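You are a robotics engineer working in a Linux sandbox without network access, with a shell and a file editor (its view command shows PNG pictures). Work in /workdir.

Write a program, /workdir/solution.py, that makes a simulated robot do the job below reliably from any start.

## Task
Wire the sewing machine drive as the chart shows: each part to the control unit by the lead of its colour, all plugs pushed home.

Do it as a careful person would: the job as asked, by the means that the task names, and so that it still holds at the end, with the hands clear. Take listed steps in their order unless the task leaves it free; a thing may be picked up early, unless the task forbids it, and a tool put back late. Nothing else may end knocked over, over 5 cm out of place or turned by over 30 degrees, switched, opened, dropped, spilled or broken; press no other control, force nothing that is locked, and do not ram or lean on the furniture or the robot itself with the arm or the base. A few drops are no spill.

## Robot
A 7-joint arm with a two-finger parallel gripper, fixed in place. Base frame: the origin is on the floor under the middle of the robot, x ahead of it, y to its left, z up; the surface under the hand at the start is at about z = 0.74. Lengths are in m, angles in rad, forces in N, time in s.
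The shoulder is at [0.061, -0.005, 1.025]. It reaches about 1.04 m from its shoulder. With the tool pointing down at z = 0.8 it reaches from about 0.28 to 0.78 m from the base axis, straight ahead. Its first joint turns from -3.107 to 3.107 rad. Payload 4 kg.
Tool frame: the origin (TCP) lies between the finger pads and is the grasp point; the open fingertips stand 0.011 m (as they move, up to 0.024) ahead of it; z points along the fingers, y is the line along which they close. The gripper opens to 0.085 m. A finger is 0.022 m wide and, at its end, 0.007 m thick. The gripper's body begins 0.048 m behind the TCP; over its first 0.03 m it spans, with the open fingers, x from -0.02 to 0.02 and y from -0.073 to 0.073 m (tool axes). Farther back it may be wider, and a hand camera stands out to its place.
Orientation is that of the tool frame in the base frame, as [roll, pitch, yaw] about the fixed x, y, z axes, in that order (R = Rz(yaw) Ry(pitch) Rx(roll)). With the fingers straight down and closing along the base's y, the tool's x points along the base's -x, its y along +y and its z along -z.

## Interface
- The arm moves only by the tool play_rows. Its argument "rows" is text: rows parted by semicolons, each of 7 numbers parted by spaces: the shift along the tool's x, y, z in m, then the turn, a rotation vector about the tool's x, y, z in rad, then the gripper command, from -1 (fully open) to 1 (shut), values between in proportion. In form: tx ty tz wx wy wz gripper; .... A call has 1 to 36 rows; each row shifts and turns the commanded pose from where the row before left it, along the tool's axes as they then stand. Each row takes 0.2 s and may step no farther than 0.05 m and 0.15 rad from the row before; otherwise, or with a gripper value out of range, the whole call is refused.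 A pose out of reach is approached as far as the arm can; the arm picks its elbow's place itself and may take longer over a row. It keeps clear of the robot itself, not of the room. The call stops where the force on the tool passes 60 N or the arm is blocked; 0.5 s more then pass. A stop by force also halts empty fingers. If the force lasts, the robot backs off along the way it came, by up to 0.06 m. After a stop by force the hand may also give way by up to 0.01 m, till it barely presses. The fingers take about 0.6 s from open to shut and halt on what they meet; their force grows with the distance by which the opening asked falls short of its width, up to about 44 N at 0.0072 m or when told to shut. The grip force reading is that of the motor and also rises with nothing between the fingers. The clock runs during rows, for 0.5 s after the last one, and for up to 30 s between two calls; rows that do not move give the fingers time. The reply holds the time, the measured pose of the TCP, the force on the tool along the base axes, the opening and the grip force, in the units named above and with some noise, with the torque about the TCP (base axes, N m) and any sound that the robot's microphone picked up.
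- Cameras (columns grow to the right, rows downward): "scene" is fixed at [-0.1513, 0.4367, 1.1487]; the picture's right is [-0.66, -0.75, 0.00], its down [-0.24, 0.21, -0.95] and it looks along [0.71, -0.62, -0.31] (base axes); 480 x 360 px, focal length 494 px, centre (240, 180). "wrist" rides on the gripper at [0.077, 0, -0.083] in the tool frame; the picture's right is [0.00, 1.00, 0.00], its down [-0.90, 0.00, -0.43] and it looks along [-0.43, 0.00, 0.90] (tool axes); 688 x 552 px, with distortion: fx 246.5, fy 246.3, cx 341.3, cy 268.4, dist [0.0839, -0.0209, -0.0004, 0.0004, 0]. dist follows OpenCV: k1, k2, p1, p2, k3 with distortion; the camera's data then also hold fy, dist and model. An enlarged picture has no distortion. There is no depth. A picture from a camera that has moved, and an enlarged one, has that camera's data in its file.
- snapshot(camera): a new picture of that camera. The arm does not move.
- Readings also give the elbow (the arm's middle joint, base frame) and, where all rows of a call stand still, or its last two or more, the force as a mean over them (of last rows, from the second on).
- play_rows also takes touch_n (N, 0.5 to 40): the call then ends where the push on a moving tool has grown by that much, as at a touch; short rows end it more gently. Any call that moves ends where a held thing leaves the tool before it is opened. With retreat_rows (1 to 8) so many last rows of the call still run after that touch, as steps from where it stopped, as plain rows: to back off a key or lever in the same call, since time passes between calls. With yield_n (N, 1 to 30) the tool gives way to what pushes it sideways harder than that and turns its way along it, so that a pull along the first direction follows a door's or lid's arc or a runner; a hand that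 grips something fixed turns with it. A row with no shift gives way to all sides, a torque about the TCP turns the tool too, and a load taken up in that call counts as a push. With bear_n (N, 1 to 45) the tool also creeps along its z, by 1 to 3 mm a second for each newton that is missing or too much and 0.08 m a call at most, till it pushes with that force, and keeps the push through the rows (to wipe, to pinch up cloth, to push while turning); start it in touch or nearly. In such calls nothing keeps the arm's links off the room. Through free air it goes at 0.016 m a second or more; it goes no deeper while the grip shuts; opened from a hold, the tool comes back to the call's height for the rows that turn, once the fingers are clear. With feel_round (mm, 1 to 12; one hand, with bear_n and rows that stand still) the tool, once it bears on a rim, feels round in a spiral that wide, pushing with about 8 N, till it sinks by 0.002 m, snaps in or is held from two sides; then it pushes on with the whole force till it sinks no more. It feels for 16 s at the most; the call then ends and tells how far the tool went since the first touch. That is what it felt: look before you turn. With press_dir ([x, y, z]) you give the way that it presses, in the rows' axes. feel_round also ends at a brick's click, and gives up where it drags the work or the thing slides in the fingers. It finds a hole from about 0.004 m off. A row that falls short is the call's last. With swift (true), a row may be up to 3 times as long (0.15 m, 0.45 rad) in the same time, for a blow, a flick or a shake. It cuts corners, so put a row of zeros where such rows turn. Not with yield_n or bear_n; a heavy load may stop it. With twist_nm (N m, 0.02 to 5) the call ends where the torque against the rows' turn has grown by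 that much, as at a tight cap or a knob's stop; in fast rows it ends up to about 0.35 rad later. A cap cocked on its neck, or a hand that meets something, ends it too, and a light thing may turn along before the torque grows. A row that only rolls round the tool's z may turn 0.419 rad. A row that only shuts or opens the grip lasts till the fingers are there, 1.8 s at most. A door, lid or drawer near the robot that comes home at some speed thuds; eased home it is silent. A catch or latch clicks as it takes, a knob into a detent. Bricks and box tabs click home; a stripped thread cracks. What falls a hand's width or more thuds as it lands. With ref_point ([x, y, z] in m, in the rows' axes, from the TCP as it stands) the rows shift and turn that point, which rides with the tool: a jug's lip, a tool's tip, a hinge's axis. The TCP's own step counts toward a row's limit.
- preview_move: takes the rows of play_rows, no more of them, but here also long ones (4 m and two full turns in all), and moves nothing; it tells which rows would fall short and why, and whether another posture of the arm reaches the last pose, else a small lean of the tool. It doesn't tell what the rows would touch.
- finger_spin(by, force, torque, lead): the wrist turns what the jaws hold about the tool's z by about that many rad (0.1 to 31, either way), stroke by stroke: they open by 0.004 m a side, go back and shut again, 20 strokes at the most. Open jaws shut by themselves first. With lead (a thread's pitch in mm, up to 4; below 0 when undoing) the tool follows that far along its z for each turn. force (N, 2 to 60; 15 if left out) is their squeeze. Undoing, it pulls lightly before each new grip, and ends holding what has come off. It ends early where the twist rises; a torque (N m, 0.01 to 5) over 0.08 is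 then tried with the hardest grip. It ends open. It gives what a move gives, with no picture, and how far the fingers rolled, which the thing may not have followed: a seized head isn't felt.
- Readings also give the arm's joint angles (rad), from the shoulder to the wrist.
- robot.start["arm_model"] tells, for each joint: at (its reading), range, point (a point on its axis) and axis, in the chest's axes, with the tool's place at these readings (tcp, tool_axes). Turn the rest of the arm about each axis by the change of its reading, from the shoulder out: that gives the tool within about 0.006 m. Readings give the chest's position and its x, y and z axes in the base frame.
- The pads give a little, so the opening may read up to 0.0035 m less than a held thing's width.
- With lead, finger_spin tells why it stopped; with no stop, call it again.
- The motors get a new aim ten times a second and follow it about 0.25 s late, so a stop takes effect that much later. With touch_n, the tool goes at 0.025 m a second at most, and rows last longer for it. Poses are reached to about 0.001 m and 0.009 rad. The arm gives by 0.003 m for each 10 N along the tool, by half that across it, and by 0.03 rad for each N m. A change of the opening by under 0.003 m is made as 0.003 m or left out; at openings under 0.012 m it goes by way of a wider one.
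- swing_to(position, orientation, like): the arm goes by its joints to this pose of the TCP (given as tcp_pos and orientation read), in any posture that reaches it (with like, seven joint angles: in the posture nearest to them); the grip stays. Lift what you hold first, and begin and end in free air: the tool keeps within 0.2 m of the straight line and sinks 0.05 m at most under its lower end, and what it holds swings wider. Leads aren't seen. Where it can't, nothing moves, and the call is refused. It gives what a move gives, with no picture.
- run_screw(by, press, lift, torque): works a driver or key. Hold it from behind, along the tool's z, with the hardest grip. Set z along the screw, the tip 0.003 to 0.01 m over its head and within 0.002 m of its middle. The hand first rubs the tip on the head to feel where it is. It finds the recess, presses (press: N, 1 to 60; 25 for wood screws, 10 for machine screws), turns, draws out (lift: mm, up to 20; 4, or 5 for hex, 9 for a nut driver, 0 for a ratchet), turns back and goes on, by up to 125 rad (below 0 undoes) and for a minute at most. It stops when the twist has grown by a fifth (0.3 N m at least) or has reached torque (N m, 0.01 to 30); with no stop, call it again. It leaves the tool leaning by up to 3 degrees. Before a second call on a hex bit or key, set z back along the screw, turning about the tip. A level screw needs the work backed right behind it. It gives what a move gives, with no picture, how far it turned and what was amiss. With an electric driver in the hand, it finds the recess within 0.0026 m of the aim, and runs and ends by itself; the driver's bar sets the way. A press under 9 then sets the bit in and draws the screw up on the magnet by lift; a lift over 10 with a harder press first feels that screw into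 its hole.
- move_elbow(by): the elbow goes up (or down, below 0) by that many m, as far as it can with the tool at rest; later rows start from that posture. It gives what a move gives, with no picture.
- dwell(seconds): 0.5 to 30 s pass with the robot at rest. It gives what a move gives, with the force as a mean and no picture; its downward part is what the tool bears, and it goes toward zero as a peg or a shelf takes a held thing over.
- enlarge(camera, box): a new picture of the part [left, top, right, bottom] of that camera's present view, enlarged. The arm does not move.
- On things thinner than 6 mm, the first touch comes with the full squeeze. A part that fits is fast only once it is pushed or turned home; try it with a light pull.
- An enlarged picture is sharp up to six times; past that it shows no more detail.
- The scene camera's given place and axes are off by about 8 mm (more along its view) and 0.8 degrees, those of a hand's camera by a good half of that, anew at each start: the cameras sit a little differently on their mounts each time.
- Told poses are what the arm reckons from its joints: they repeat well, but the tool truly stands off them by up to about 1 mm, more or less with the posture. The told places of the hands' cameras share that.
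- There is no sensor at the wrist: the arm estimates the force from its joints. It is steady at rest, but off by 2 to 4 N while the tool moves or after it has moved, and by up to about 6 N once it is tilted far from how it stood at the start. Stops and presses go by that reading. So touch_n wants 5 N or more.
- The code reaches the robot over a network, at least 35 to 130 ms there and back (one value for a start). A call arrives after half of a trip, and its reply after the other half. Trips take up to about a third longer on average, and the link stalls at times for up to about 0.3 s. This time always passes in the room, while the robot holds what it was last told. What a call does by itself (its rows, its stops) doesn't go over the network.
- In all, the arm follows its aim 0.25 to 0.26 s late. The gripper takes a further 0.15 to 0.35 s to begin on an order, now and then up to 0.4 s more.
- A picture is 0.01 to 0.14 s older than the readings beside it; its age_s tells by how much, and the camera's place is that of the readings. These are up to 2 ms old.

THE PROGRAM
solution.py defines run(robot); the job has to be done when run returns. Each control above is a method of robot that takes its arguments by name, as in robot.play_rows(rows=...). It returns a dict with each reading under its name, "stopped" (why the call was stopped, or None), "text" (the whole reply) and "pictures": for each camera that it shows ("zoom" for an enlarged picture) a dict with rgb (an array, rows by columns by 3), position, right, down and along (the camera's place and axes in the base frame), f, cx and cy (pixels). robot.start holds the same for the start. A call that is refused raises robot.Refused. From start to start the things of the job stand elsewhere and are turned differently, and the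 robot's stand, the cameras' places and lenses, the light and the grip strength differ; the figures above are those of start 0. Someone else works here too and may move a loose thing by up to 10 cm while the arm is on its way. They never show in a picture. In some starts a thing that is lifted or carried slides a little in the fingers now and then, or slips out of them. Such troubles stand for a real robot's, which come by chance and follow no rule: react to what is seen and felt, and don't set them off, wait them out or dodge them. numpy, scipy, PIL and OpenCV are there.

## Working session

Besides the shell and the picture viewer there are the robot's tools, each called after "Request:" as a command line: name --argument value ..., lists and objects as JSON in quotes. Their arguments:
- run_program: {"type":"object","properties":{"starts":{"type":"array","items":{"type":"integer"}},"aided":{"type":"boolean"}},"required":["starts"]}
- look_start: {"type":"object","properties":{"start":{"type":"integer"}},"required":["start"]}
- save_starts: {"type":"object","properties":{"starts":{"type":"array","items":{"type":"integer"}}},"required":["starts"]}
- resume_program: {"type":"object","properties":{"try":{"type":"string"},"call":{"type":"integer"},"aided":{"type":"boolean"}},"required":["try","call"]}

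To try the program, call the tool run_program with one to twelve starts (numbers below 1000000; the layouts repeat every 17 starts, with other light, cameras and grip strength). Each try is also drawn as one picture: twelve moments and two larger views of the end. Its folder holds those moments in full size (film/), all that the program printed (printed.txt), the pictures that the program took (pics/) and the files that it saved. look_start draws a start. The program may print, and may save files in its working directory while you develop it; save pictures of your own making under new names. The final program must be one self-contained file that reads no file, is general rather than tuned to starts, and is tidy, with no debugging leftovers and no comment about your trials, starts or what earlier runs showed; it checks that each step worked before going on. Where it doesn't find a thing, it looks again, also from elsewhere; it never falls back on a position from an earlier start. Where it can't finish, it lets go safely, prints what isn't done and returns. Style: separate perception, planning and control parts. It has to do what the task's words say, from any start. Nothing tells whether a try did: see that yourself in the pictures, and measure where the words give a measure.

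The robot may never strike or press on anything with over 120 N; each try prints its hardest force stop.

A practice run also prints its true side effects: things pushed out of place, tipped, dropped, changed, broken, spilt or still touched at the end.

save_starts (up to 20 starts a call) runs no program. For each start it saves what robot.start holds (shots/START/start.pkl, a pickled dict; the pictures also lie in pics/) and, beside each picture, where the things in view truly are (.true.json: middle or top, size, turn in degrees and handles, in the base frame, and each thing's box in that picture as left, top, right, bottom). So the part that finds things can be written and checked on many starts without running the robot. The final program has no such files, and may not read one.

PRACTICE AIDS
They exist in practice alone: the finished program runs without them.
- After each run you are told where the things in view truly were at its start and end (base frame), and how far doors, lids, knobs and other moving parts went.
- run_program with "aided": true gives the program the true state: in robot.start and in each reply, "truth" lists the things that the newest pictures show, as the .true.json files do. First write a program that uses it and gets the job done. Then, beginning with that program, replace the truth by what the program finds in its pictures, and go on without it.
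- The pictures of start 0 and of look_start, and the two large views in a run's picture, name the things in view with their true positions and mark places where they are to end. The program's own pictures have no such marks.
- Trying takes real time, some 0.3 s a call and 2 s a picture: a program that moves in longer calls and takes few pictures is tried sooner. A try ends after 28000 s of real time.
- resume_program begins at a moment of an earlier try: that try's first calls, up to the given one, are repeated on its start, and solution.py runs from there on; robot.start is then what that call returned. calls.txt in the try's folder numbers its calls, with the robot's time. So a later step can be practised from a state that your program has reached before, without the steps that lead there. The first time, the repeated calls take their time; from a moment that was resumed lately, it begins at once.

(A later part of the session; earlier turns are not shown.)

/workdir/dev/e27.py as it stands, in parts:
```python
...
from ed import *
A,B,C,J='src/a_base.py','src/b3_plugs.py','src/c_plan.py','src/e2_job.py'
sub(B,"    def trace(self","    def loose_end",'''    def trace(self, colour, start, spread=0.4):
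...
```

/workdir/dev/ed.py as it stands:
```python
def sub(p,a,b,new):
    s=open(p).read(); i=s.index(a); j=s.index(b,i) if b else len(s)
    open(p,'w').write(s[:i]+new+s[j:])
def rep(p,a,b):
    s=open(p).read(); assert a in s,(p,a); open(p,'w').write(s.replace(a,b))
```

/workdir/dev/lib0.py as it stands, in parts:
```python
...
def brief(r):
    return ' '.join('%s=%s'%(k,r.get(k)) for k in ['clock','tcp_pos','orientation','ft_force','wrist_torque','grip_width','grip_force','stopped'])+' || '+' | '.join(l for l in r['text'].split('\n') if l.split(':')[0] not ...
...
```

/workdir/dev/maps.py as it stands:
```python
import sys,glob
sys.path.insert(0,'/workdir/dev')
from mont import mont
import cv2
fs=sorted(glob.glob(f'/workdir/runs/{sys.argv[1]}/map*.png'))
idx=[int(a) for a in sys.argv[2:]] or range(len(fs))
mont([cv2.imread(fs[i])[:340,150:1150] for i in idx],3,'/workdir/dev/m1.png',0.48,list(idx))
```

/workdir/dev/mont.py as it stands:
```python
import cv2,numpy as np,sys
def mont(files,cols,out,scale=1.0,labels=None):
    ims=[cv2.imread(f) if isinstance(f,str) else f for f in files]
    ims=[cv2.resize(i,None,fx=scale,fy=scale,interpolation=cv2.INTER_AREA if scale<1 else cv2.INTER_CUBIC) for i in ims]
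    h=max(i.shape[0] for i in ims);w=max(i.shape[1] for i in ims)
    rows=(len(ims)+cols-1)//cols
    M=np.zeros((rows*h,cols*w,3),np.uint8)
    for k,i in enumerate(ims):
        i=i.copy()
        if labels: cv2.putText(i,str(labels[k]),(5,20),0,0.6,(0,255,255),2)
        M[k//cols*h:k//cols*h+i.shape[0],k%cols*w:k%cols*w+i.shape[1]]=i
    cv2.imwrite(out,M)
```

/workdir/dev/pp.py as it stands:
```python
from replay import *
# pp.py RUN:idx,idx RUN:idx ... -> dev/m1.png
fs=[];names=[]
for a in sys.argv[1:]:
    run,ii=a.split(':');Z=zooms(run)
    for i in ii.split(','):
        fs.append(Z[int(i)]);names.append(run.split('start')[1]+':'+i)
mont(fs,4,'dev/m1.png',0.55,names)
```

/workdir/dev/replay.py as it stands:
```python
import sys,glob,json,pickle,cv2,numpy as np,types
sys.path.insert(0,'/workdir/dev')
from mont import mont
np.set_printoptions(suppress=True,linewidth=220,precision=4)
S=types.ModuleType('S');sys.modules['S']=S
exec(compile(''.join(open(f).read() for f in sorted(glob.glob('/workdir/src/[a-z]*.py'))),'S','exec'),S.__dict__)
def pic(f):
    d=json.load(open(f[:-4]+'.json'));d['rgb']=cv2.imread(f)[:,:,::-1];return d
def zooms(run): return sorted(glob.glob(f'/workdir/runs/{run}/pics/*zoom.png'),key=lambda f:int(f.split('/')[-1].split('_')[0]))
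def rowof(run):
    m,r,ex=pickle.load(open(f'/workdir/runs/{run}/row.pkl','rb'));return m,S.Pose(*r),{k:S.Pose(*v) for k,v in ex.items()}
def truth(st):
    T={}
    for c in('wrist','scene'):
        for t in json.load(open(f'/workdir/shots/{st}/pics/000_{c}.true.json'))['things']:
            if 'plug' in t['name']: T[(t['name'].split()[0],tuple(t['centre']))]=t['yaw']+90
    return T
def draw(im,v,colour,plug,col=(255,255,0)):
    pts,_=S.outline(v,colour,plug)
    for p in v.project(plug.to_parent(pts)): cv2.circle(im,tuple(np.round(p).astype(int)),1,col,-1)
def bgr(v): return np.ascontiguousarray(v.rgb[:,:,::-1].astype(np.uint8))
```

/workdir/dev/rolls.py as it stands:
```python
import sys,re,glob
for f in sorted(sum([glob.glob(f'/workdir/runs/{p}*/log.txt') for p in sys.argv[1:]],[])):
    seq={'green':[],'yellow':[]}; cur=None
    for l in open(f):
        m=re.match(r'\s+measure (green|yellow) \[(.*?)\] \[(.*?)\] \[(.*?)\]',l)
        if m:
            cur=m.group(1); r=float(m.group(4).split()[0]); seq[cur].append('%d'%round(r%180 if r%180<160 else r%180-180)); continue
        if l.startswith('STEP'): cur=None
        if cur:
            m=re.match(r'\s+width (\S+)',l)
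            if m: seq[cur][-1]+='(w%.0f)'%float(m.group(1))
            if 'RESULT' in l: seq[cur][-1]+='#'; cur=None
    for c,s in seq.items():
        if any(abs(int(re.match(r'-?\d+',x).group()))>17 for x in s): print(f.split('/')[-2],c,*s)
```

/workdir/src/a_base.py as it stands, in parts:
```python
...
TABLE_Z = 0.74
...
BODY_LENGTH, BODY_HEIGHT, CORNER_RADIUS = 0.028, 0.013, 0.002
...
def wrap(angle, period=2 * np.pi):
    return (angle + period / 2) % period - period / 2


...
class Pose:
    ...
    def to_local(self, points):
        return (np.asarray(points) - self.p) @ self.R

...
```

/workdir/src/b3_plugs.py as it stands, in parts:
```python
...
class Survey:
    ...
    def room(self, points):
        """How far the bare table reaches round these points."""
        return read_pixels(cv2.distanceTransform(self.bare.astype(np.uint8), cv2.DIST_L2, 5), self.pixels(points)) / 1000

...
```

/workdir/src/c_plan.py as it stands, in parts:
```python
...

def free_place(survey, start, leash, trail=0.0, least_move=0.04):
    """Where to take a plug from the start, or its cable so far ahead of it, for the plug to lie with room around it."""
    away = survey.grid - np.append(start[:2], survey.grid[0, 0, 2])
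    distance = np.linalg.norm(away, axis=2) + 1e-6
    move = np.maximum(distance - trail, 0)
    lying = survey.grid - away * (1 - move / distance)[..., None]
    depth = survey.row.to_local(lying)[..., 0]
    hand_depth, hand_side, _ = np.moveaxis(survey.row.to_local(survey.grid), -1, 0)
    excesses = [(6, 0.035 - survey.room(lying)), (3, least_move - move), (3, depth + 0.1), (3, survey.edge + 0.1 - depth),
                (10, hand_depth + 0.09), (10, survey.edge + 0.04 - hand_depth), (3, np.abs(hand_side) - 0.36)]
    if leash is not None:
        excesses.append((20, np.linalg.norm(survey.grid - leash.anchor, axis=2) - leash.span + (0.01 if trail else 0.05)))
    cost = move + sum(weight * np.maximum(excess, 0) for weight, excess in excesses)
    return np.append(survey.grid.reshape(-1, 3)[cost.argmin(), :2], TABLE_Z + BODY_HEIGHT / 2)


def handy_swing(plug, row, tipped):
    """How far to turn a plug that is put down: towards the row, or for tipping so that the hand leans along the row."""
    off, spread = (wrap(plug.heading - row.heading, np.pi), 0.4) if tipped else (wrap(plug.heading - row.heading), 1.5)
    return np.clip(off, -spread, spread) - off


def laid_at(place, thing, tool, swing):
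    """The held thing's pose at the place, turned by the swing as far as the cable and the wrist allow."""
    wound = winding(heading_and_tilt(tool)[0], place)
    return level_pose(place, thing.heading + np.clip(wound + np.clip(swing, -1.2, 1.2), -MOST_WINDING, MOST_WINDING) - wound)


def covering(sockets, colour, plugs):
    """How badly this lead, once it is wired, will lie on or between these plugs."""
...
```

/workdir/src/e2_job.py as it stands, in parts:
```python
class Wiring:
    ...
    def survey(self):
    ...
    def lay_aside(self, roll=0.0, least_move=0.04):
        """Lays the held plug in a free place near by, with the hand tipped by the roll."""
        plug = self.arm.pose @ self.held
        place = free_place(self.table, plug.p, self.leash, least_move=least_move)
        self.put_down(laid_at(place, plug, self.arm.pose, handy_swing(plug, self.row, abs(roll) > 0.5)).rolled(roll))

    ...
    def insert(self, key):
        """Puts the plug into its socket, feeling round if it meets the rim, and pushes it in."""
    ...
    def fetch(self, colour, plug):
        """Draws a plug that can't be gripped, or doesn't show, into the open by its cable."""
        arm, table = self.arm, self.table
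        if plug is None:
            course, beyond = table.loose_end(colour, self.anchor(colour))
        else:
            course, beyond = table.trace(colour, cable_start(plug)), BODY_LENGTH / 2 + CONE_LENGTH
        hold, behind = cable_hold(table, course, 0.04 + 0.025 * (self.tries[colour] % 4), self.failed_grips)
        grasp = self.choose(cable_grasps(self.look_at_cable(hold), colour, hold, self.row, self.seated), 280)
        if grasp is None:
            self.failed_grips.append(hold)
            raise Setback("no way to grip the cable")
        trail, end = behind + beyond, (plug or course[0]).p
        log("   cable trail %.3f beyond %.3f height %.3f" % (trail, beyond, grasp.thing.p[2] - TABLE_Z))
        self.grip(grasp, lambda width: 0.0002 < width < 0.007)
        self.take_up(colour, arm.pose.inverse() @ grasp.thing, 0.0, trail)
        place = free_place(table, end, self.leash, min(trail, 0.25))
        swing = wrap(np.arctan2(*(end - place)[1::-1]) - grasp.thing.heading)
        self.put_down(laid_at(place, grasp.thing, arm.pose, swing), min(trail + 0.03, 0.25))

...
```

Request:
run_program --starts '[11,12,4,3]'

```text
start 11: the program ran to its end; ended at 1138 s after 644 calls; force stops 0; side effects: none; picture: runs/026_start11/film.png
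truly, at the start (base frame, m): green lead middle [0.679, -0.014, 0.743]; green plug middle [0.601, 0.104, 0.747], turned 24.0 degrees; green plug middle [0.64, 0.121, 0.746], turned 26.0 degrees; blue lead middle [0.531, 0.177, 0.743]; blue plug middle [0.407, 0.198, 0.746], turned 72.0 degrees; blue plug middle [0.422, 0.241, 0.746], turned 72.0 degrees; yellow lead middle [0.359, 0.335, 0.743]; yellow plug middle [0.484, 0.268, 0.746], turned -108.0 degrees; yellow plug middle [0.499, 0.312, 0.746], turned -108.0 degrees; white lead middle [0.381, 0.504, 0.743]; white plug middle [0.474, 0.41, 0.746], turned -141.0 degrees; white plug middle [0.502, 0.428, 0.746], turned -145.0 degrees; red lead middle [0.668, 0.149, 0.743]; red plug middle [0.565, 0.243, 0.746], turned 38.0 degrees; red plug middle [0.601, 0.271, 0.746], turned 38.0 degrees
truly, at the end (base frame, m): green lead middle [0.462, 0.399, 0.768]; green plug middle [0.357, 0.576, 0.782], turned -43.0 degrees; green plug middle [0.535, 0.399, 0.782], turned -43.0 degrees; blue lead middle [0.443, 0.318, 0.757]; blue plug middle [0.464, 0.471, 0.782], turned -45.0 degrees; blue plug middle [0.565, 0.37, 0.782], turned -45.0 degrees; yellow lead middle [0.566, 0.205, 0.765]; yellow plug middle [0.718, 0.216, 0.782], turned -46.0 degrees; yellow plug middle [0.594, 0.34, 0.782], turned -45.0 degrees; white lead middle [0.665, 0.172, 0.767]; white plug middle [0.851, 0.081, 0.782], turned 133.0 degrees; white plug middle [0.622, 0.309, 0.782], turned 134.0 degrees; red lead middle [0.63, 0.209, 0.761]; red plug middle [0.787, 0.144, 0.781], turned -43.0 degrees; red plug middle [0.651, 0.28, 0.782], turned -48.0 degrees
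All ten plugs are home.

start 12: the program ran to its end; ended at 1143 s after 639 calls; force stops 0; side effects: none; picture: runs/026_start12/film.png
truly, at the start (base frame, m): green lead middle [0.432, -0.32, 0.743]; green plug middle [0.4, -0.18, 0.746], turned 7.0 degrees; green plug middle [0.419, -0.186, 0.746], turned 16.0 degrees; blue lead middle [0.281, -0.334, 0.742]; blue plug middle [0.304, -0.194, 0.746], turned -19.0 degrees; blue plug middle [0.348, -0.208, 0.746], turned -19.0 degrees; yellow lead middle [0.432, 0.045, 0.743]; yellow plug middle [0.356, -0.074, 0.746], turned 160.0 degrees; yellow plug middle [0.398, -0.094, 0.746], turned 156.0 degrees; white lead middle [0.432, 0.139, 0.745]; white plug middle [0.482, 0.01, 0.747], turned -148.0 degrees; white plug middle [0.517, 0.026, 0.747], turned -153.0 degrees; red lead middle [0.498, -0.227, 0.743]; red plug middle [0.503, -0.09, 0.746], turned -6.0 degrees; red plug middle [0.549, -0.094, 0.746], turned -14.0 degrees
truly, at the end (base frame, m): green lead middle [0.439, 0.113, 0.763]; green plug middle [0.561, 0.255, 0.782], turned -90.0 degrees; green plug middle [0.56, 0.004, 0.782], turned -90.0 degrees; blue lead middle [0.426, 0.037, 0.76]; blue plug middle [0.561, 0.105, 0.782], turned -90.0 degrees; blue plug middle [0.561, -0.038, 0.782], turned -90.0 degrees; yellow lead middle [0.46, -0.163, 0.756]; yellow plug middle [0.56, -0.255, 0.782], turned -89.0 degrees; yellow plug middle [0.56, -0.08, 0.782], turned 90.0 degrees; white lead middle [0.538, -0.268, 0.778]; white plug middle [0.558, -0.444, 0.782], turned -92.0 degrees; white plug middle [0.558, -0.122, 0.783], turned -90.0 degrees; red lead middle [0.431, -0.247, 0.772]; red plug middle [0.559,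 -0.164, 0.782], turned -90.0 degrees; red plug middle [0.559, -0.355, 0.782], turned 69.0 degrees
All ten plugs are home.

start 4: the program ran to its end; ended at 955 s after 567 calls; force stops 0; side effects: none; picture: runs/026_start4/film.png
truly, at the start (base frame, m): green lead middle [0.637, 0.114, 0.745]; green plug middle [0.513, 0.188, 0.747], turned 50.0 degrees; green plug middle [0.533, 0.198, 0.751], turned 65.0 degrees; blue lead middle [0.585, 0.022, 0.743]; blue plug middle [0.468, 0.102, 0.746], turned 46.0 degrees; blue plug middle [0.499, 0.135, 0.746], turned 46.0 degrees; yellow lead middle [0.327, 0.313, 0.743]; yellow plug middle [0.406, 0.196, 0.746], turned -136.0 degrees; yellow plug middle [0.44, 0.228, 0.746], turned -136.0 degrees; white lead middle [0.354, 0.441, 0.743]; white plug middle [0.46, 0.349, 0.746], turned -121.0 degrees; white plug middle [0.484, 0.389, 0.746], turned -121.0 degrees; red lead middle [0.579, 0.166, 0.743]; red plug middle [0.496, 0.28, 0.746], turned 26.0 degrees; red plug middle [0.539, 0.297, 0.746], turned 31.0 degrees
truly, at the end (base frame, m): green lead middle [0.325, 0.437, 0.763]; green plug middle [0.499, 0.435, 0.782], turned 134.0 degrees; green plug middle [0.322, 0.612, 0.782], turned 135.0 degrees; blue lead middle [0.384, 0.36, 0.76]; blue plug middle [0.428, 0.506, 0.782], turned -45.0 degrees; blue plug middle [0.529, 0.405, 0.782], turned -45.0 degrees; yellow lead middle [0.532, 0.214, 0.764]; yellow plug middle [0.683, 0.252, 0.782], turned -45.0 degrees; yellow plug middle [0.559, 0.375, 0.782], turned -45.0 degrees; white lead middle [0.644, 0.172, 0.775]; white plug middle [0.816, 0.116, 0.782], turned -45.0 degrees; white plug middle [0.588, 0.344, 0.782],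 turned -43.0 degrees; red lead middle [0.612, 0.155, 0.777]; red plug middle [0.617, 0.314, 0.782], turned 135.0 degrees; red plug middle [0.752, 0.18, 0.782], turned -45.0 degrees
All ten plugs are home.

start 3: the program ran to its end; ended at 1245 s after 691 calls; force stops 0; side effects: none; picture: runs/026_start3/film.png
truly, at the start (base frame, m): green lead middle [0.716, -0.047, 0.744]; green plug middle [0.612, 0.042, 0.746], turned 40.0 degrees; green plug middle [0.631, 0.069, 0.746], turned 40.0 degrees; blue lead middle [0.679, -0.083, 0.743]; blue plug middle [0.549, -0.028, 0.746], turned 58.0 degrees; blue plug middle [0.573, 0.011, 0.746], turned 52.0 degrees; yellow lead middle [0.399, 0.296, 0.743]; yellow plug middle [0.478, 0.178, 0.746], turned -136.0 degrees; yellow plug middle [0.511, 0.21, 0.746], turned -136.0 degrees; white lead middle [0.32, 0.504, 0.743]; white plug middle [0.387, 0.38, 0.746], turned -142.0 degrees; white plug middle [0.423, 0.409, 0.746], turned -142.0 degrees; red lead middle [0.771, 0.027, 0.743]; red plug middle [0.654, 0.103, 0.746], turned 48.0 degrees; red plug middle [0.685, 0.137, 0.746], turned 48.0 degrees
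truly, at the end (base frame, m): green lead middle [0.37, 0.348, 0.758]; green plug middle [0.357, 0.506, 0.782], turned -45.0 degrees; green plug middle [0.534, 0.329, 0.782], turned -47.0 degrees; blue lead middle [0.419, 0.254, 0.76]; blue plug middle [0.464, 0.4, 0.782], turned -45.0 degrees; blue plug middle [0.565, 0.299, 0.782], turned -45.0 degrees; yellow lead middle [0.559, 0.117, 0.759]; yellow plug middle [0.718, 0.145, 0.781], turned -45.0 degrees; yellow plug middle [0.594, 0.269, 0.782], turned -45.0 degrees; white lead middle [0.675, 0.061, 0.768]; white plug middle [0.851, 0.01, 0.782], turned 134.0 degrees; white plug middle [0.623, 0.237, 0.782], turned 138.0 degrees; red lead middle [0.63, 0.06, 0.773]; red plug middle [0.787, 0.073, 0.782], turned -46.0 degrees; red plug middle [0.652, 0.208, 0.782], turned -138.0 degrees
All ten plugs are home.
```

```bash
cd /workdir; cat > dev/b.sh <<'E'
#!/bin/bash
# compact briefs
for r in "$@"; do python /workdir/dev/brief.py $r | sed -E 's/STOP\(changed[^)]*\)/S/g; s/STOP\(it sank[^)]*\)[^)]*\)/sank/g; s/slide \S+/sl/; s/(green|blue|yellow|white|red)-/\U&/; s/GREEN-/g/;s/BLUE-/b/;s/YELLOW-/y/;s/WHITE-/w/;s/RED-/r/; s/cable trail (\S+) beyond (\S+) height (\S+)/C(\1,\2,h\3)/; s/^(m[0-9]+) p([0-9]+)/\1p\2/' | cut -c1-230 | tr '\n' ';'; echo; done
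E
chmod +x dev/b.sh; dev/b.sh 026_start11 026_start12 026_start4 026_start3; python dev/rolls.py 026
```

```text
== 026_start11;m0p25 rp IND130 put;m1p30 rp g104 [p33]held0.64,3.0,5 F27s 0.1 |;m2p38 ru g0 F29s 0.1 |;m3p46 wu C(0.244,0.024,h0.002) IND38 put;m4p53 wu g0 feel F29s 0.1 |;m5p61 wp g0 feel F23s 0.1? |;m6p69 gu g48 sl low [p72]held0.60,3.8,-3 F35s 0.7 |;m7p77 gp g5 sl low F31s 0.2 |;m8p85 yu g41 F28s 0.4 |;m9p93 yp IND117 put;m10p98 yp g0 F29s 0.6 |;m11p106 bp g38 low F14s -0.0 |;m12p114 bu C(0.106,0.042,h0.003) IND120 [p115]!the fingers closed to 0.0 mm;m13p119 bu C(0.126,0.038,h0.016) IND153 put;m14p124 bu g135 sl F22s 0.2 | 0.2? | 0.7 F32 B7.6 1.5 F28 B7.9 1.3 F32 B7.9 1.0 | 0.3 | 0.4 | 0.4 | 0.1 | 0.2 | 0.5 | 0.1 | 0.4 |;
== 026_start12;m0p25 rp C(0.224,0.024,h0.002) IND55 put;m1p32 wu g2 F33s 0.2 |;m2p40 wp g72 F27s 0.0 |;m3p48 gu C(0.088,0.024,h0.002) IND37 put;m4p55 gp g13 low F29s 0.0 |;m5p63 gu g0 F35s 0.7 F50 B8.1 0.4 |;m6p72 bp g19 F31s 0.4 |;m7p80 bu g3 F29s 0.1 |;m8p88 yp g0 low F26s 0.2? |;m9p96 yu unseen C(0.124,0.024,h0.002) IND75 put;m10p102 yu g41 F33s 0.9 F47 B7.7 0.5 |;m11p111 ru C(0.112,0.024,h0.002) IND16 put;m12p118 ru g0 F26s 0.1 |;m13p126 rp g0 F28s 0.2 | 0.3 | 0.0 | 0.5 | 0.1 | 0.1 | 0.4 | 0.1 | 0.2 | 0.3 | 0.1 |;
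== 026_start4;m0p25 gu C(0.088,0.024,h0.002) IND65 put;m1p32 rp g0 F29s 0.1 |;m2p40 ru g0 feel F29s -0.1 |;m3p48 wu IND137 put;m4p53 wu g0 STOP(it sank and bears again, or is) feel F33s 0.3 |;m5p61 wp C(0.088,0.024,h0.009) IND90 put;m6p68 wp g0 sl F28s 0.4 |;m7p76 gp g0 F33s 0.0 |;m8p84 gu g0 F33s 0.0 |;m9p92 bp g0 F26s 0.1 |;m10p100 bu g0 F27s -0.0 |;m11p108 yp g0 low F30s 0.5 |;m12p116 yu g1 F31s 0.6 | 0.4 | 0.2 | 0.4 | 0.1 | 0.3 | 0.6 | 0.1 | 0.0 | 0.2 | 0.2 |;
== 026_start3;m0p25 gu g2 F30s 0.5 |;m1p33 gp g0 STOP(it sank and bears again, or is) feel F40s 0.1 |;m2p41 wu C(0.260,0.024,h0.002) IND37 put;m3p48 wu g0 feel F29s 0.4 |;m4p56 wp g0 feel F22 4.2 B13.2 4.6 F30 B7.6s 0.0 |;m5p66 bp g0 F31s 0.4 |;m6p74 bu g0 F29s 0.1 |;m7p82 rp C(0.248,0.024,h0.002) IND178 put;m8p89 ru g0 F30s 0.3 |;m9p97 rp C(0.278,0.214,h0.010) IND34 put;m10p102 rp C(0.302,0.214,h0.016) IND38 put;m11p107 rp C(0.326,0.210,h0.025) IND41 put;m12p112 rp C(0.246,0.206,h0.033) IND29 put;m13p117 rp g75 F26s 0.2 |;m14p125 yu g0 sl low F32s 0.7 |;m15p133 yp g0 low F27s 0.7 | 0.1 | 0.2 | 0.7 | 0.9 F33 B7.6 0.4 | 0.7 | 0.6 | 0.1 | 0.3 | 0.4 | 0.2 |;
026_start11 yellow 0(w16)# 92(w13) 0(w16)#
```

```bash
cd /workdir && python dev/maps.py 026_start3 2 3 7 8 9 10 11 12 13; grep -E "put down|cable trail" runs/026_start3/log.txt
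```

```text
   cable trail 0.260 beyond 0.024 height 0.002
   put down at [-213.  -36.    6.] 55 roll 0
   cable trail 0.248 beyond 0.024 height 0.002
   put down at [-263.  125.    6.] -52 roll 0
   cable trail 0.278 beyond 0.214 height 0.010
   put down at [-189.  -94.    6.] 177 roll 0
   cable trail 0.302 beyond 0.214 height 0.016
   put down at [-164.  -92.    6.] -178 roll 0
   cable trail 0.326 beyond 0.210 height 0.025
   put down at [-138.  -92.    6.] -179 roll 0
   cable trail 0.246 beyond 0.206 height 0.033
   put down at [-89.  78.   6.] 178 roll 0
```

View /workdir/dev/m1.png

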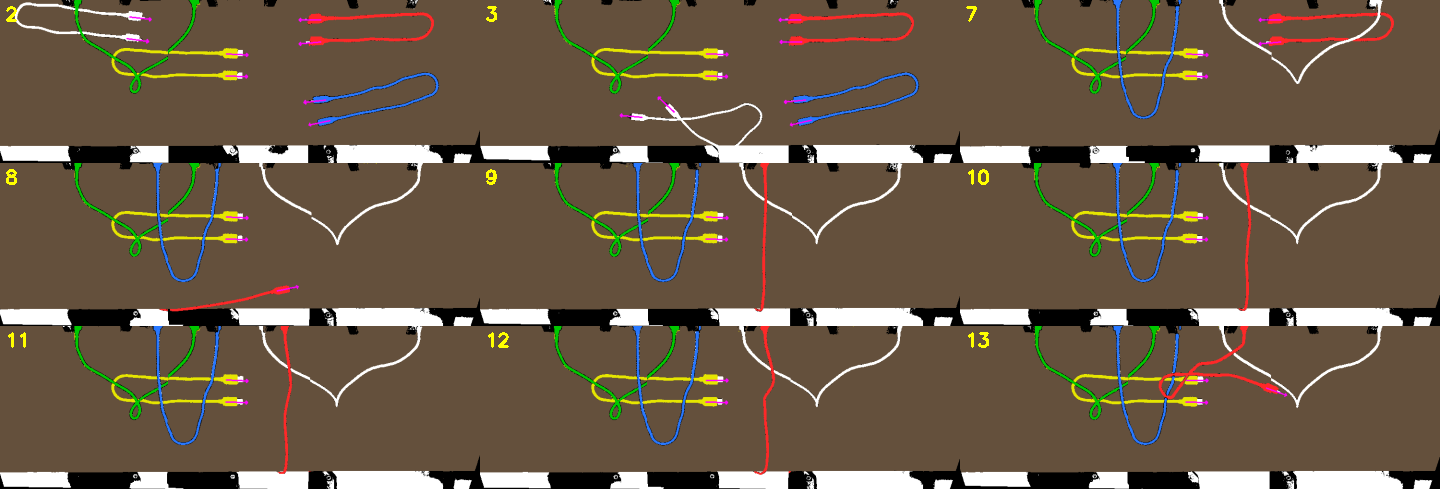

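```bash
cd /workdir && cat > dev/e28.py <<'E'
import sys; sys.path.insert(0,'/workdir/dev')
from ed import *
A,B,C,J='src/a_base.py','src/b3_plugs.py','src/c_plan.py','src/e2_job.py'
sub(C,"def free_place(","def handy_swing(",'''def free_place(survey, start, leash, trail=0.0, least_move=0.04):
    """Where to take a plug from the start, or its cable so far ahead of it, for the plug to lie with room around it.

    A long trail comes to lie in a bow, and the rest of its lead needs room to the table's edge.
    """
    away = survey.grid - np.append(start[:2], survey.grid[0, 0, 2])
    distance = np.linalg.norm(away, axis=2) + 1e-6
    move = distance - np.interp(trail, [0, 0.1, 0.3], [0, 0.1, 0.18])
    lying = survey.grid - away * (1 - np.maximum(move, 0) / distance)[..., None]
    depth = survey.row.to_local(lying)[..., 0]
    hand_depth, hand_side, _ = np.moveaxis(survey.row.to_local(survey.grid), -1, 0)
    excesses = [(6, 0.035 - survey.room(lying)), (3, least_move - move), (3, depth + 0.1), (3, survey.edge + 0.1 - depth),
                (10, hand_depth + 0.09), (10, survey.edge + 0.04 + min(0.1, trail / 2) - hand_depth),
                (3, np.abs(hand_side) - 0.36)]
    if leash is not None:
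        excesses.append((20, np.linalg.norm(survey.grid - leash.anchor, axis=2) - leash.span + (0.01 if trail else 0.05)))
    cost = move + sum(weight * np.maximum(excess, 0) for weight, excess in excesses)
    return np.append(survey.grid.reshape(-1, 3)[cost.argmin(), :2], TABLE_Z + BODY_HEIGHT / 2)


def cable_swing(hold, place, end, trail, leash, row):
    """How far to turn a cable that is put down: a short trail points to where it comes from, a long one along the row."""
    way, along_row = end - place, row.R[:, 1]
    if trail > 0.14:
        way = along_row * ((way if leash is None else place - leash.anchor) @ along_row)
    return wrap(np.arctan2(way[1], way[0]) - hold.heading)


''')
rep(C,"def handy_swing(","def plug_swing(");rep(J,"handy_swing","plug_swing")
rep(J,"0.04 + 0.025 * (self.tries[colour] % 4)","0.065 + 0.025 * (self.tries[colour] % 4) - beyond")
rep(J,"self.leash, min(trail, 0.25))","self.leash, trail)")
rep(J,"swing = wrap(np.arctan2(*(end - place)[1::-1]) - grasp.thing.heading)","swing = cable_swing(grasp.thing, place, end, trail, self.leash, self.row)")
E
python dev/e28.py; ./build.sh dev/hook.py; python dev/pp.py 026_start11:112,114,115,119,120,133,134,136
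```

```text
(no output)
```

View /workdir/dev/m1.png

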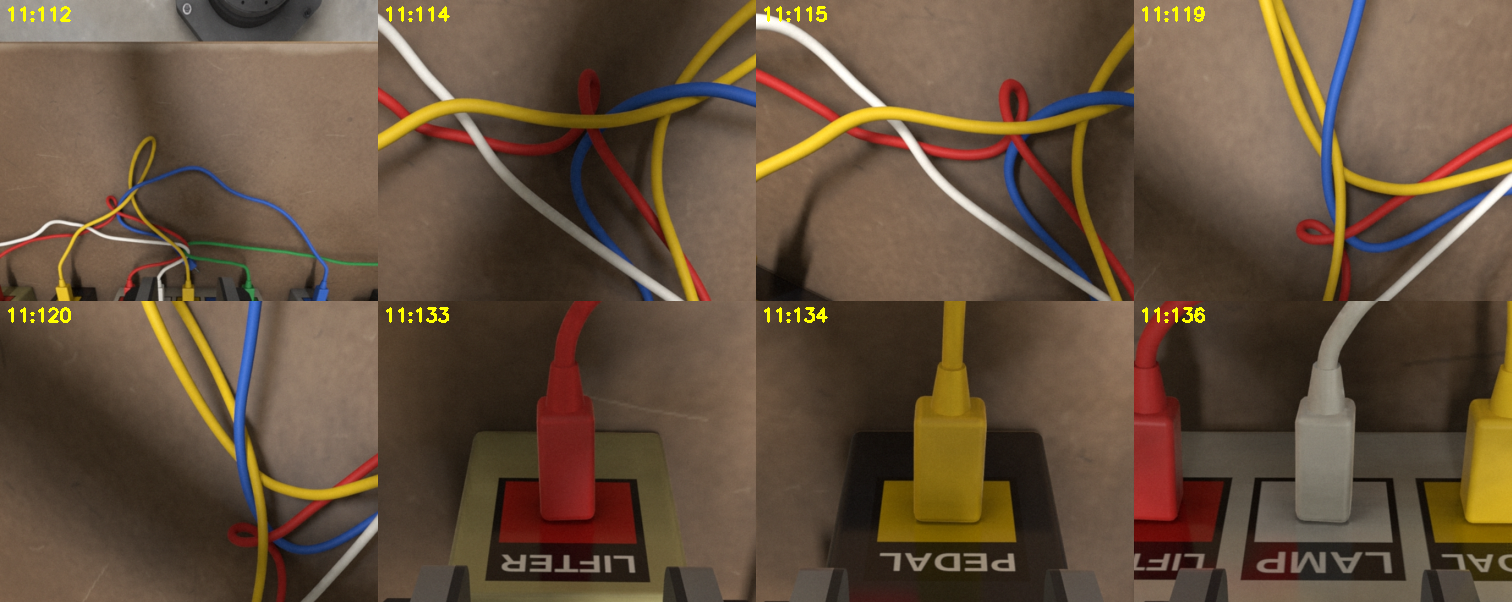

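Request:
run_program --starts '[51,52,53,56,57,58]'

```text
start 51: the program ran to its end; ended at 2536 s after 1385 calls; force stops 0; side effects: none; picture: runs/027_start51/film.png
truly, at the start (base frame, m): green lead middle [0.446, -0.425, 0.743]; green plug middle [0.39, -0.296, 0.746], turned 14.0 degrees; green plug middle [0.434, -0.284, 0.746], turned 14.0 degrees; blue lead middle [0.332, -0.365, 0.743]; blue plug middle [0.303, -0.225, 0.746], turned 2.0 degrees; blue plug middle [0.349, -0.224, 0.746], turned 2.0 degrees; yellow lead middle [0.409, -0.016, 0.743]; yellow plug middle [0.369, -0.149, 0.746], turned 166.0 degrees; yellow plug middle [0.413, -0.16, 0.746], turned 166.0 degrees; white lead middle [0.465, 0.156, 0.743]; white plug middle [0.462, 0.017, 0.746], turned -172.0 degrees; white plug middle [0.507, 0.023, 0.746], turned -172.0 degrees; red lead middle [0.542, -0.388, 0.743]; red plug middle [0.493, -0.273, 0.746], turned 35.0 degrees; red plug middle [0.531, -0.246, 0.746], turned 35.0 degrees
truly, at the end (base frame, m): green lead middle [0.438, 0.08, 0.758]; green plug middle [0.56, 0.205, 0.782], turned -89.0 degrees; green plug middle [0.56, -0.046, 0.782], turned -91.0 degrees; blue lead middle [0.426, -0.016, 0.759]; blue plug middle [0.561, 0.055, 0.782], turned -90.0 degrees; blue plug middle [0.561, -0.088, 0.782], turned -90.0 degrees; yellow lead middle [0.386, -0.292, 0.758]; yellow plug middle [0.334, -0.221, 0.749], turned 117.0 degrees; yellow plug middle [0.559, -0.305, 0.782], turned -91.0 degrees; white lead middle [0.474, -0.331, 0.77]; white plug middle [0.558, -0.495, 0.781], turned 61.0 degrees; white plug middle [0.559, -0.173, 0.782], turned -89.0 degrees; red lead middle [0.449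, -0.314, 0.755]; red plug middle [0.559, -0.405, 0.782], turned -91.0 degrees; red plug middle [0.559, -0.214, 0.782], turned -89.0 degrees
Not home: yellow at the unit

start 52: the program ran to its end; ended at 1173 s after 664 calls; force stops 0; side effects: none; picture: runs/027_start52/film.png
truly, at the start (base frame, m): green lead middle [0.473, -0.532, 0.744]; green plug middle [0.448, -0.388, 0.746], turned 0.0 degrees; green plug middle [0.503, -0.396, 0.747], turned 2.0 degrees; blue lead middle [0.305, -0.31, 0.743]; blue plug middle [0.31, -0.168, 0.746], turned -12.0 degrees; blue plug middle [0.355, -0.177, 0.746], turned -12.0 degrees; yellow lead middle [0.304, 0.168, 0.743]; yellow plug middle [0.348, 0.033, 0.746], turned -152.0 degrees; yellow plug middle [0.388, 0.055, 0.746], turned -152.0 degrees; white lead middle [0.46, 0.015, 0.743]; white plug middle [0.483, -0.125, 0.746], turned -154.0 degrees; white plug middle [0.524, -0.105, 0.746], turned -154.0 degrees; red lead middle [0.493, -0.384, 0.743]; red plug middle [0.461, -0.249, 0.746], turned 3.0 degrees; red plug middle [0.507, -0.244, 0.746], turned 3.0 degrees; wiring chart middle [0.852, -0.161, 0.873], turned -85.0 degrees
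truly, at the end (base frame, m): green lead middle [0.441, 0.077, 0.758]; green plug middle [0.56, -0.046, 0.782], turned -90.0 degrees; green plug middle [0.56, 0.205, 0.782], turned -90.0 degrees; blue lead middle [0.427, -0.014, 0.759]; blue plug middle [0.561, 0.055, 0.782], turned -90.0 degrees; blue plug middle [0.561, -0.088, 0.782], turned -90.0 degrees; yellow lead middle [0.431, -0.202, 0.766]; yellow plug middle [0.56, -0.305, 0.782], turned -91.0 degrees; yellow plug middle [0.56, -0.13, 0.782], turned -90.0 degrees; white lead middle [0.451, -0.33, 0.76]; white plug middle [0.559, -0.495, 0.782], turned -91.0 degrees; white plug middle [0.559, -0.173, 0.782], turned -89.0 degrees; red lead middle [0.485, -0.326, 0.768]; red plug middle [0.559, -0.214, 0.782], turned 89.0 degrees; red plug middle [0.559, -0.405, 0.782], turned -90.0 degrees
All ten plugs are home.

start 53: the program ran to its end; ended at 1042 s after 615 calls; force stops 0; side effects: none; picture: runs/027_start53/film.png
truly, at the start (base frame, m): green lead middle [0.702, 0.005, 0.743]; green plug middle [0.574, 0.066, 0.746], turned 55.0 degrees; green plug middle [0.601, 0.103, 0.746], turned 55.0 degrees; blue lead middle [0.549, 0.191, 0.743]; blue plug middle [0.408, 0.214, 0.746], turned 71.0 degrees; blue plug middle [0.423, 0.257, 0.746], turned 71.0 degrees; yellow lead middle [0.254, 0.291, 0.743]; yellow plug middle [0.325, 0.168, 0.746], turned -141.0 degrees; yellow plug middle [0.36, 0.197, 0.746], turned -141.0 degrees; white lead middle [0.323, 0.512, 0.743]; white plug middle [0.398, 0.393, 0.746], turned -139.0 degrees; white plug middle [0.432, 0.424, 0.746], turned -139.0 degrees; red lead middle [0.628, 0.178, 0.744]; red plug middle [0.499, 0.215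, 0.746], turned 73.0 degrees; red plug middle [0.512, 0.259, 0.746], turned 73.0 degrees
truly, at the end (base frame, m): green lead middle [0.324, 0.44, 0.758]; green plug middle [0.286, 0.577, 0.782], turned -46.0 degrees; green plug middle [0.463, 0.4, 0.782], turned -47.0 degrees; blue lead middle [0.349, 0.324, 0.759]; blue plug middle [0.393, 0.471, 0.782], turned -45.0 degrees; blue plug middle [0.494, 0.37, 0.782], turned -45.0 degrees; yellow lead middle [0.493, 0.183, 0.76]; yellow plug middle [0.647, 0.216, 0.782], turned -44.0 degrees; yellow plug middle [0.523, 0.34, 0.781], turned -45.0 degrees; white lead middle [0.595, 0.131, 0.768]; white plug middle [0.552, 0.309, 0.782], turned 136.0 degrees; red lead middle [0.604, 0.146, 0.766]; red plug middle [0.582, 0.279, 0.782], turned 135.0 degrees; red plug middle [0.717, 0.144, 0.782], turned -44.0 degrees
All ten plugs are home.

start 56: the program ran to its end; ended at 115 s after 97 calls; force stops 0; side effects: none; picture: runs/027_start56/film.png
truly, at the start (base frame, m): green lead middle [0.646, 0.095, 0.744]; green plug middle [0.532, 0.175, 0.746], turned 46.0 degrees; green plug middle [0.559, 0.209, 0.746], turned 45.0 degrees; blue lead middle [0.551, 0.103, 0.743]; blue plug middle [0.421, 0.163, 0.746], turned 58.0 degrees; blue plug middle [0.447, 0.197, 0.746], turned 50.0 degrees; yellow lead middle [0.34, 0.475, 0.743]; yellow plug middle [0.388, 0.342, 0.746], turned -151.0 degrees; yellow plug middle [0.428, 0.364, 0.746], turned -151.0 degrees; white lead middle [0.322, 0.598, 0.743]; white plug middle [0.38, 0.488, 0.746], turned -168.0 degrees; white plug middle [0.425, 0.498, 0.746], turned -168.0 degrees; red lead middle [0.593, 0.32, 0.743]; red plug middle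 [0.479, 0.389, 0.746], turned 61.0 degrees; red plug middle [0.501, 0.429, 0.746], turned 61.0 degrees
truly, at the end (base frame, m): green lead middle [0.646, 0.095, 0.744]; green plug middle [0.532, 0.175, 0.746], turned 46.0 degrees; green plug middle [0.559, 0.209, 0.746], turned 45.0 degrees; blue lead middle [0.551, 0.103, 0.743]; blue plug middle [0.421, 0.163, 0.746], turned 58.0 degrees; blue plug middle [0.447, 0.197, 0.746], turned 50.0 degrees; yellow lead middle [0.34, 0.475, 0.743]; yellow plug middle [0.388, 0.342, 0.746], turned -151.0 degrees; yellow plug middle [0.428, 0.364, 0.746], turned -151.0 degrees; white lead middle [0.322, 0.598, 0.743]; white plug middle [0.38, 0.488, 0.746], turned -168.0 degrees; white plug middle [0.425, 0.498, 0.746], turned -168.0 degrees; red lead middle [0.593, 0.32, 0.743]; red plug middle [0.479, 0.389, 0.746], turned 61.0 degrees; red plug middle [0.501, 0.429, 0.746], turned 61.0 degrees; wiring chart middle [0.804, 0.541, 0.873], turned -41.0 degrees
Stopped: the control unit wasn't found
Not home: green at the unit, green at the part, blue at the unit, blue at the part, yellow at the unit, yellow at the part, white at the unit, white at the part, red at the unit, red at the part

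start 57: the program ran to its end; ended at 978 s after 529 calls; force stops 0; side effects: none; picture: runs/027_start57/film.png
truly, at the start (base frame, m): green lead middle [0.533, 0.133, 0.744]; green plug middle [0.436, 0.235, 0.746], turned 38.0 degrees; green plug middle [0.472, 0.26, 0.746], turned 35.0 degrees; blue lead middle [0.485, 0.096, 0.744]; blue plug middle [0.363, 0.169, 0.746], turned 52.0 degrees; blue plug middle [0.386, 0.196, 0.746], turned 49.0 degrees; yellow lead middle [0.176, 0.352, 0.743]; yellow plug middle [0.265, 0.241, 0.746], turned -132.0 degrees; yellow plug middle [0.296, 0.275, 0.746], turned -132.0 degrees; white lead middle [0.303, 0.445, 0.743]; white plug middle [0.362, 0.318, 0.746], turned -146.0 degrees; white plug middle [0.4, 0.344, 0.746], turned -146.0 degrees; red lead middle [0.664, 0.116, 0.743]; red plug middle [0.555, 0.204, 0.746], turned 42.0 degrees; red plug middle [0.589, 0.234, 0.746], turned 42.0 degrees
truly, at the end (base frame, m): green lead middle [0.305, 0.419, 0.756]; green plug middle [0.287, 0.577, 0.782], turned -45.0 degrees; green plug middle [0.464, 0.399, 0.782], turned -46.0 degrees; blue lead middle [0.37, 0.328, 0.763]; blue plug middle [0.393, 0.471, 0.782], turned -45.0 degrees; blue plug middle [0.494, 0.37, 0.782], turned -45.0 degrees; yellow lead middle [0.497, 0.179, 0.762]; yellow plug middle [0.647, 0.216, 0.782], turned -45.0 degrees; yellow plug middle [0.524, 0.339, 0.782], turned -44.0 degrees; white lead middle [0.608, 0.134, 0.766]; white plug middle [0.78, 0.08, 0.782], turned -45.0 degrees; white plug middle [0.552, 0.308, 0.782], turned -43.0 degrees; red lead middle [0.571, 0.133, 0.759]; red plug middle [0.717, 0.144, 0.782], turned -46.0 degrees; red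 plug middle [0.582, 0.279, 0.782], turned -44.0 degrees
All ten plugs are home.

start 58: the program ran to its end; ended at 1520 s after 846 calls; force stops 0; side effects: none; picture: runs/027_start58/film.png
truly, at the start (base frame, m): green lead middle [0.678, -0.026, 0.744]; green plug middle [0.568, 0.065, 0.746], turned 42.0 degrees; green plug middle [0.606, 0.094, 0.747], turned 39.0 degrees; blue lead middle [0.585, -0.013, 0.743]; blue plug middle [0.463, 0.045, 0.746], turned 68.0 degrees; blue plug middle [0.481, 0.087, 0.746], turned 68.0 degrees; yellow lead middle [0.248, 0.242, 0.743]; yellow plug middle [0.372, 0.173, 0.746], turned -110.0 degrees; yellow plug middle [0.387, 0.216, 0.746], turned -110.0 degrees; white lead middle [0.369, 0.316, 0.743]; white plug middle [0.475, 0.224, 0.746], turned -121.0 degrees; white plug middle [0.499, 0.263, 0.746], turned -121.0 degrees; red lead middle [0.649, 0.107, 0.743]; red plug middle [0.575, 0.22, 0.746], turned 21.0 degrees; red plug middle [0.613, 0.246, 0.746], turned 21.0 degrees
truly, at the end (base frame, m): green lead middle [0.346, 0.367, 0.766]; green plug middle [0.322, 0.541, 0.782], turned -44.0 degrees; green plug middle [0.5, 0.363, 0.782], turned -44.0 degrees; blue lead middle [0.375, 0.299, 0.764]; blue plug middle [0.429, 0.435, 0.782], turned -45.0 degrees; blue plug middle [0.53, 0.334, 0.782], turned -45.0 degrees; yellow lead middle [0.529, 0.146, 0.762]; yellow plug middle [0.683, 0.181, 0.782], turned -45.0 degrees; yellow plug middle [0.559, 0.304, 0.781], turned -45.0 degrees; white lead middle [0.618, 0.107, 0.757]; white plug middle [0.816, 0.045, 0.782], turned -45.0 degrees; white plug middle [0.587, 0.273, 0.782], turned -45.0 degrees; red lead middle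 [0.595, 0.1, 0.762]; red plug middle [0.617, 0.244, 0.782], turned 135.0 degrees; red plug middle [0.752, 0.109, 0.782], turned 135.0 degrees
All ten plugs are home.
```

```bash
cd /workdir; dev/b.sh 027_start51 027_start52 027_start53 027_start57 027_start58; python dev/rolls.py 027; cat runs/027_start56/log.txt | head -40 | tr '\n' ' '; python dev/pp.py 027_start56:0,1,2,3,4,5,6,7,8,9,10,11
```

```text
== 027_start51;m0p25 gu g2 STOP(it sank and bears again, or is) feel F37s 0.0 |;m1p33 gp IND144 put;m2p38 gp IND154 put;m3p43 gp g6 F30s 0.5 |;m4p51 rp C(0.260,0.024,h0.002) IND48 put;m5p58 ru g0 F35s -0.0 |;m6p66 rp g49 sl feel F25s 0.1 |;m7p74 wu IND129 put;m8p79 wu g49 sl feel F37s 0.1 |;m9p87 wp g82 sl low [p90]held0.50,4.4,2 [p90]!the plug isn't in the finger put;m10p94 wp g0 feel F30s 0.2 |;m11p102 bp g0 F27s 0.0 |;m12p110 bu g120 sl [p113]held0.56,3.8,4 STOP(it sank and bears again, or is) feel F38s 0.6 |;m13p118 yu C(0.088,0.024,h0.002) IND37 put;m14p125 yp g0 sl F31s 0.6 |;m15p133 yu C(0.088,0.024,h0.006) IND24 put S low S;m16p140 yu C(0.116,0.024,h0.002) IND18 put;m17p147 yu IND110 put;m18p152 yu IND110 put;m19p157 yu IND110 put STOP(out of reach ) [p158]!out of reach STOP(out of reach ) STOP(out of reach ) STOP(out of reach );m20p162 yu IND110 put STOP(out of reach ) POSTURE;m21p167 yu meas0.41 IND118 put;m22p172 yu IND127 sl put STOP(out of reach ) low STOP(out of reach ) STOP(out of reach ) STOP(out of reach ) STOP(out of reach ) [p173]!out of reach STOP(out of reach ) STOP(out of reach ) STOP(out of reach );m23p177 yu IND110 put STOP(out of reach ) [p178]!out of reach STOP(out of reach ) STOP(out of reach ) STOP(out of reach );m24p182 yu IND110 put STOP(out of reach ) STOP(out of reach );m25p187 yu IND178 sl put;m26p192 yu IND110 put STOP(out of reach )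 low STOP(out of reach ) STOP(out of reach ) STOP(out of reach ) STOP(out of reach ) [p193]!out of reach STOP(out of reach ) STOP(out of reach ) STOP(out of reach );m27p197 yu IND110 put STOP(out of reach ) STOP(out of reach ) [p198]!out of reach STOP(out of reach ) STOP(out of reach ) STOP(out of reach );m28p202 yu IND126 put STOP(out of reach ) STOP(out of reach );m29p207 yu C(0.140,0.024,h0.002) IND16 put S low S;m30p214 yu meas0.30 C(0.064,0.024,h0.014) IND15 put S low S;m31p221 yu IND110 put;m32p226 yu IND110 put;m33p231 yu IND110 put;m34p236 yu IND110 put POSTURE;m35p241 yu IND110 put;m36p246 yu IND110 put;m37p251 yu IND110 put;m38p256 yu IND110 put STOP(out of reach ) low STOP(out of reach ) STOP(out of reach ) STOP(out of reach ) STOP(out of reach ) STOP(out of reach ) [p257]!out of reach STOP(out of reach ) STOP(out of reach ) STOP(out of reach );m39p261 yu IND110 put;m40p266 yu IND110 put POSTURE;m41p271 yu IND110 put;m42p276 yu IND110 put;m43p281 yu IND110 put;
== 027_start52;m0p25 gu C(0.148,0.024,h0.002) IND88 put;m1p32 gp IND157 put POSTURE;m2p37 gp g96 [p38]!something is in the fingers';m3p42 gp g112 [p43]!something is in the fingers';m4p47 rp IND135 put;m5p52 rp g1 sl F25s 0.3 |;m6p60 ru g0 F29s 0.3 |;m7p68 wu g14 F30s 0.5 |;m8p76 wp C(0.088,0.024,h0.002) IND13 put;m9p83 wp g43 F29s 0.2 |;m10p91 yp g0 F29s 0.4 |;m11p99 yu g0 F30s 0.5 |;m12p107 bp C(0.088,0.024,h0.002) IND35 put;m13p114 gu g7 sl low feel F31s 0.2 |;m14p122 gp g4 F30s 0.3 |;m15p130 bp g0 low F33s 0.6 |;m16p138 bu g5 sl F27s -0.0 | 0.5 | -0.0 | 0.5 | 0.3 | 0.4 | 0.5 | -0.0 | 0.2 | 0.4 | 0.2 |;
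== 027_start53;m0p28 rp IND110 put;m1p33 wu C(0.256,0.024,h0.002) IND38 put;m2p40 gu g6 F35s 0.6 |;m3p48 gp g0 F36s 0.7 |;m4p56 rp g0 F29s 0.2 |;m5p64 ru g136 F31s 0.4 |;m6p72 wp g0 F23s 0.3 |;m7p80 wu g25 sl STOP(it sank and bears again, or is) feel F32s 0.7 F53 B8.5 0.5 |;m8p89 bu g0 low F30s 0.5 |;m9p97 bp g0 F33s 0.5 |;m10p105 yp g0 low F31s 0.8 F31 B7.3 0.5 |;m11p114 yu g0 F34s 0.8 F52 B8.5 0.9 | 0.3 | 0.7 | 0.5 | 0.4 | 0.2 | 0.8 | 0.5 | 0.5 | 0.5 | 0.6 |;
== 027_start57;m0p25 rp C(0.236,0.024,h0.002) IND27 put;m1p32 ru C(0.116,0.024,h0.004) IND52 [p35]!something is in the fingers';m2p39 rp g116 F27s 0.2 |;m3p47 ru g9 F20s 0.3 |;m4p55 wu g3 [p58]held0.39,0.2,2 feel F34s -0.1 |;m5p63 wp g0 F27s 0.1 |;m6p71 gu g5 low feel F35s -0.1 |;m7p79 gp g18 STOP(it sank and bears again, or is) feel F34s 0.1 |;m8p87 yp g3 F29s 0.6 |;m9p95 yu g0 sl F28s 0.4 |;m10p103 bp g11 sl F34s 0.3 |;m11p111 bu g0 F33s -0.0 | 0.3 | 0.0 | 0.5 | 0.2 | 0.2 | 0.4 | -0.1 | 0.0 | 0.3 | 0.1 |;
== 027_start58;m0p25 gu g132 F26s 0.2 |;m1p33 gp IND110 put;m2p38 gp IND110 put;m3p43 gp IND110 put;m4p48 gp IND110 put;m5p53 gp IND110 put;m6p58 gp IND153 put;m7p63 gp IND110 put;m8p68 gp IND110 put;m9p73 rp C(0.136,0.024,h0.002) IND36 put;m10p80 ru C(0.116,0.024,h0.007) IND5 put;m11p87 gp g1 sl F31s 0.1 |;m12p95 wu g0 low feel F20s 0.1 |;m13p103 wp g0 low F28s 0.3 |;m14p111 ru meas0.31 C(0.141,0.013,h0.002) IND35 put;m15p118 bp g3 F38s 0.4 |;m16p126 bu g0 F31s 0.2 |;m17p134 rp g74 [p135]!something is in the fingers';m18p139 ru g0 low F30s 0.5 |;m19p147 rp g6 F29s 0.1 |;m20p155 yp C(0.088,0.024,h0.002) IND15 put;m21p162 yp g4 STOP(it sank and bears again, or is) feel F23s 0.2 |;m22p170 yu g119 F27s 0.8 F43 B7.6 0.7 | 0.3 | 0.1 | 0.3 | 0.5 | 0.8 F33 B7.2 0.4 | 0.8 | 0.2 | 0.2 | 0.3 | 0.3 |;
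027_start51 green 0(w16)# 90(w13) 135(w20) -20(w16)#
027_start51 yellow 0(w4) 0(w16)# 0(w2) 0(w4) 90(w13) 90(w13) 90(w13) 90(w13) 13(w13) 88(w13) 91(w13) 92(w13) 83(w13) 90(w13) 90(w13) 90(w13) 72(w4) 78(w2) 90(w13) 90(w13) 90(w13) 90(w13) 90(w13) 90(w13) 90(w13) 90(w13) 77(w13) 79(w13) 75(w13) 76(w13) 80(w13)
027_start52 green 0(w3) 90(w13) 0 0 0(w16)# 0(w16)#
027_start58 green 1(w16)# 90(w13) 90(w13) 90(w13) 91(w13) 90(w13) 90(w13) 90(w13) 90(w13) 0(w16)#
      [pic 0]       [pic 1]       [pic 2]       [pic 3]       [pic 4]       [pic 5]       [pic 6]       [pic 7]       [pic 8]       [pic 9]       [pic 10]       [pic 11]       [pic 12]       [pic 13]       [pic 14]       [pic 15]       [pic 16]       [pic 17]       [pic 18]       [pic 19]       [pic 20]       [pic 21]       [pic 22]       [pic 23]       [pic 24]       [pic 25]       [pic 26]       [pic 27]       [pic 28]       [pic 29]       [pic 30]       [pic 31]       [pic 32]       [pic 33]       [pic 34]       [pic 35]       [pic 36]       [pic 37] 
```

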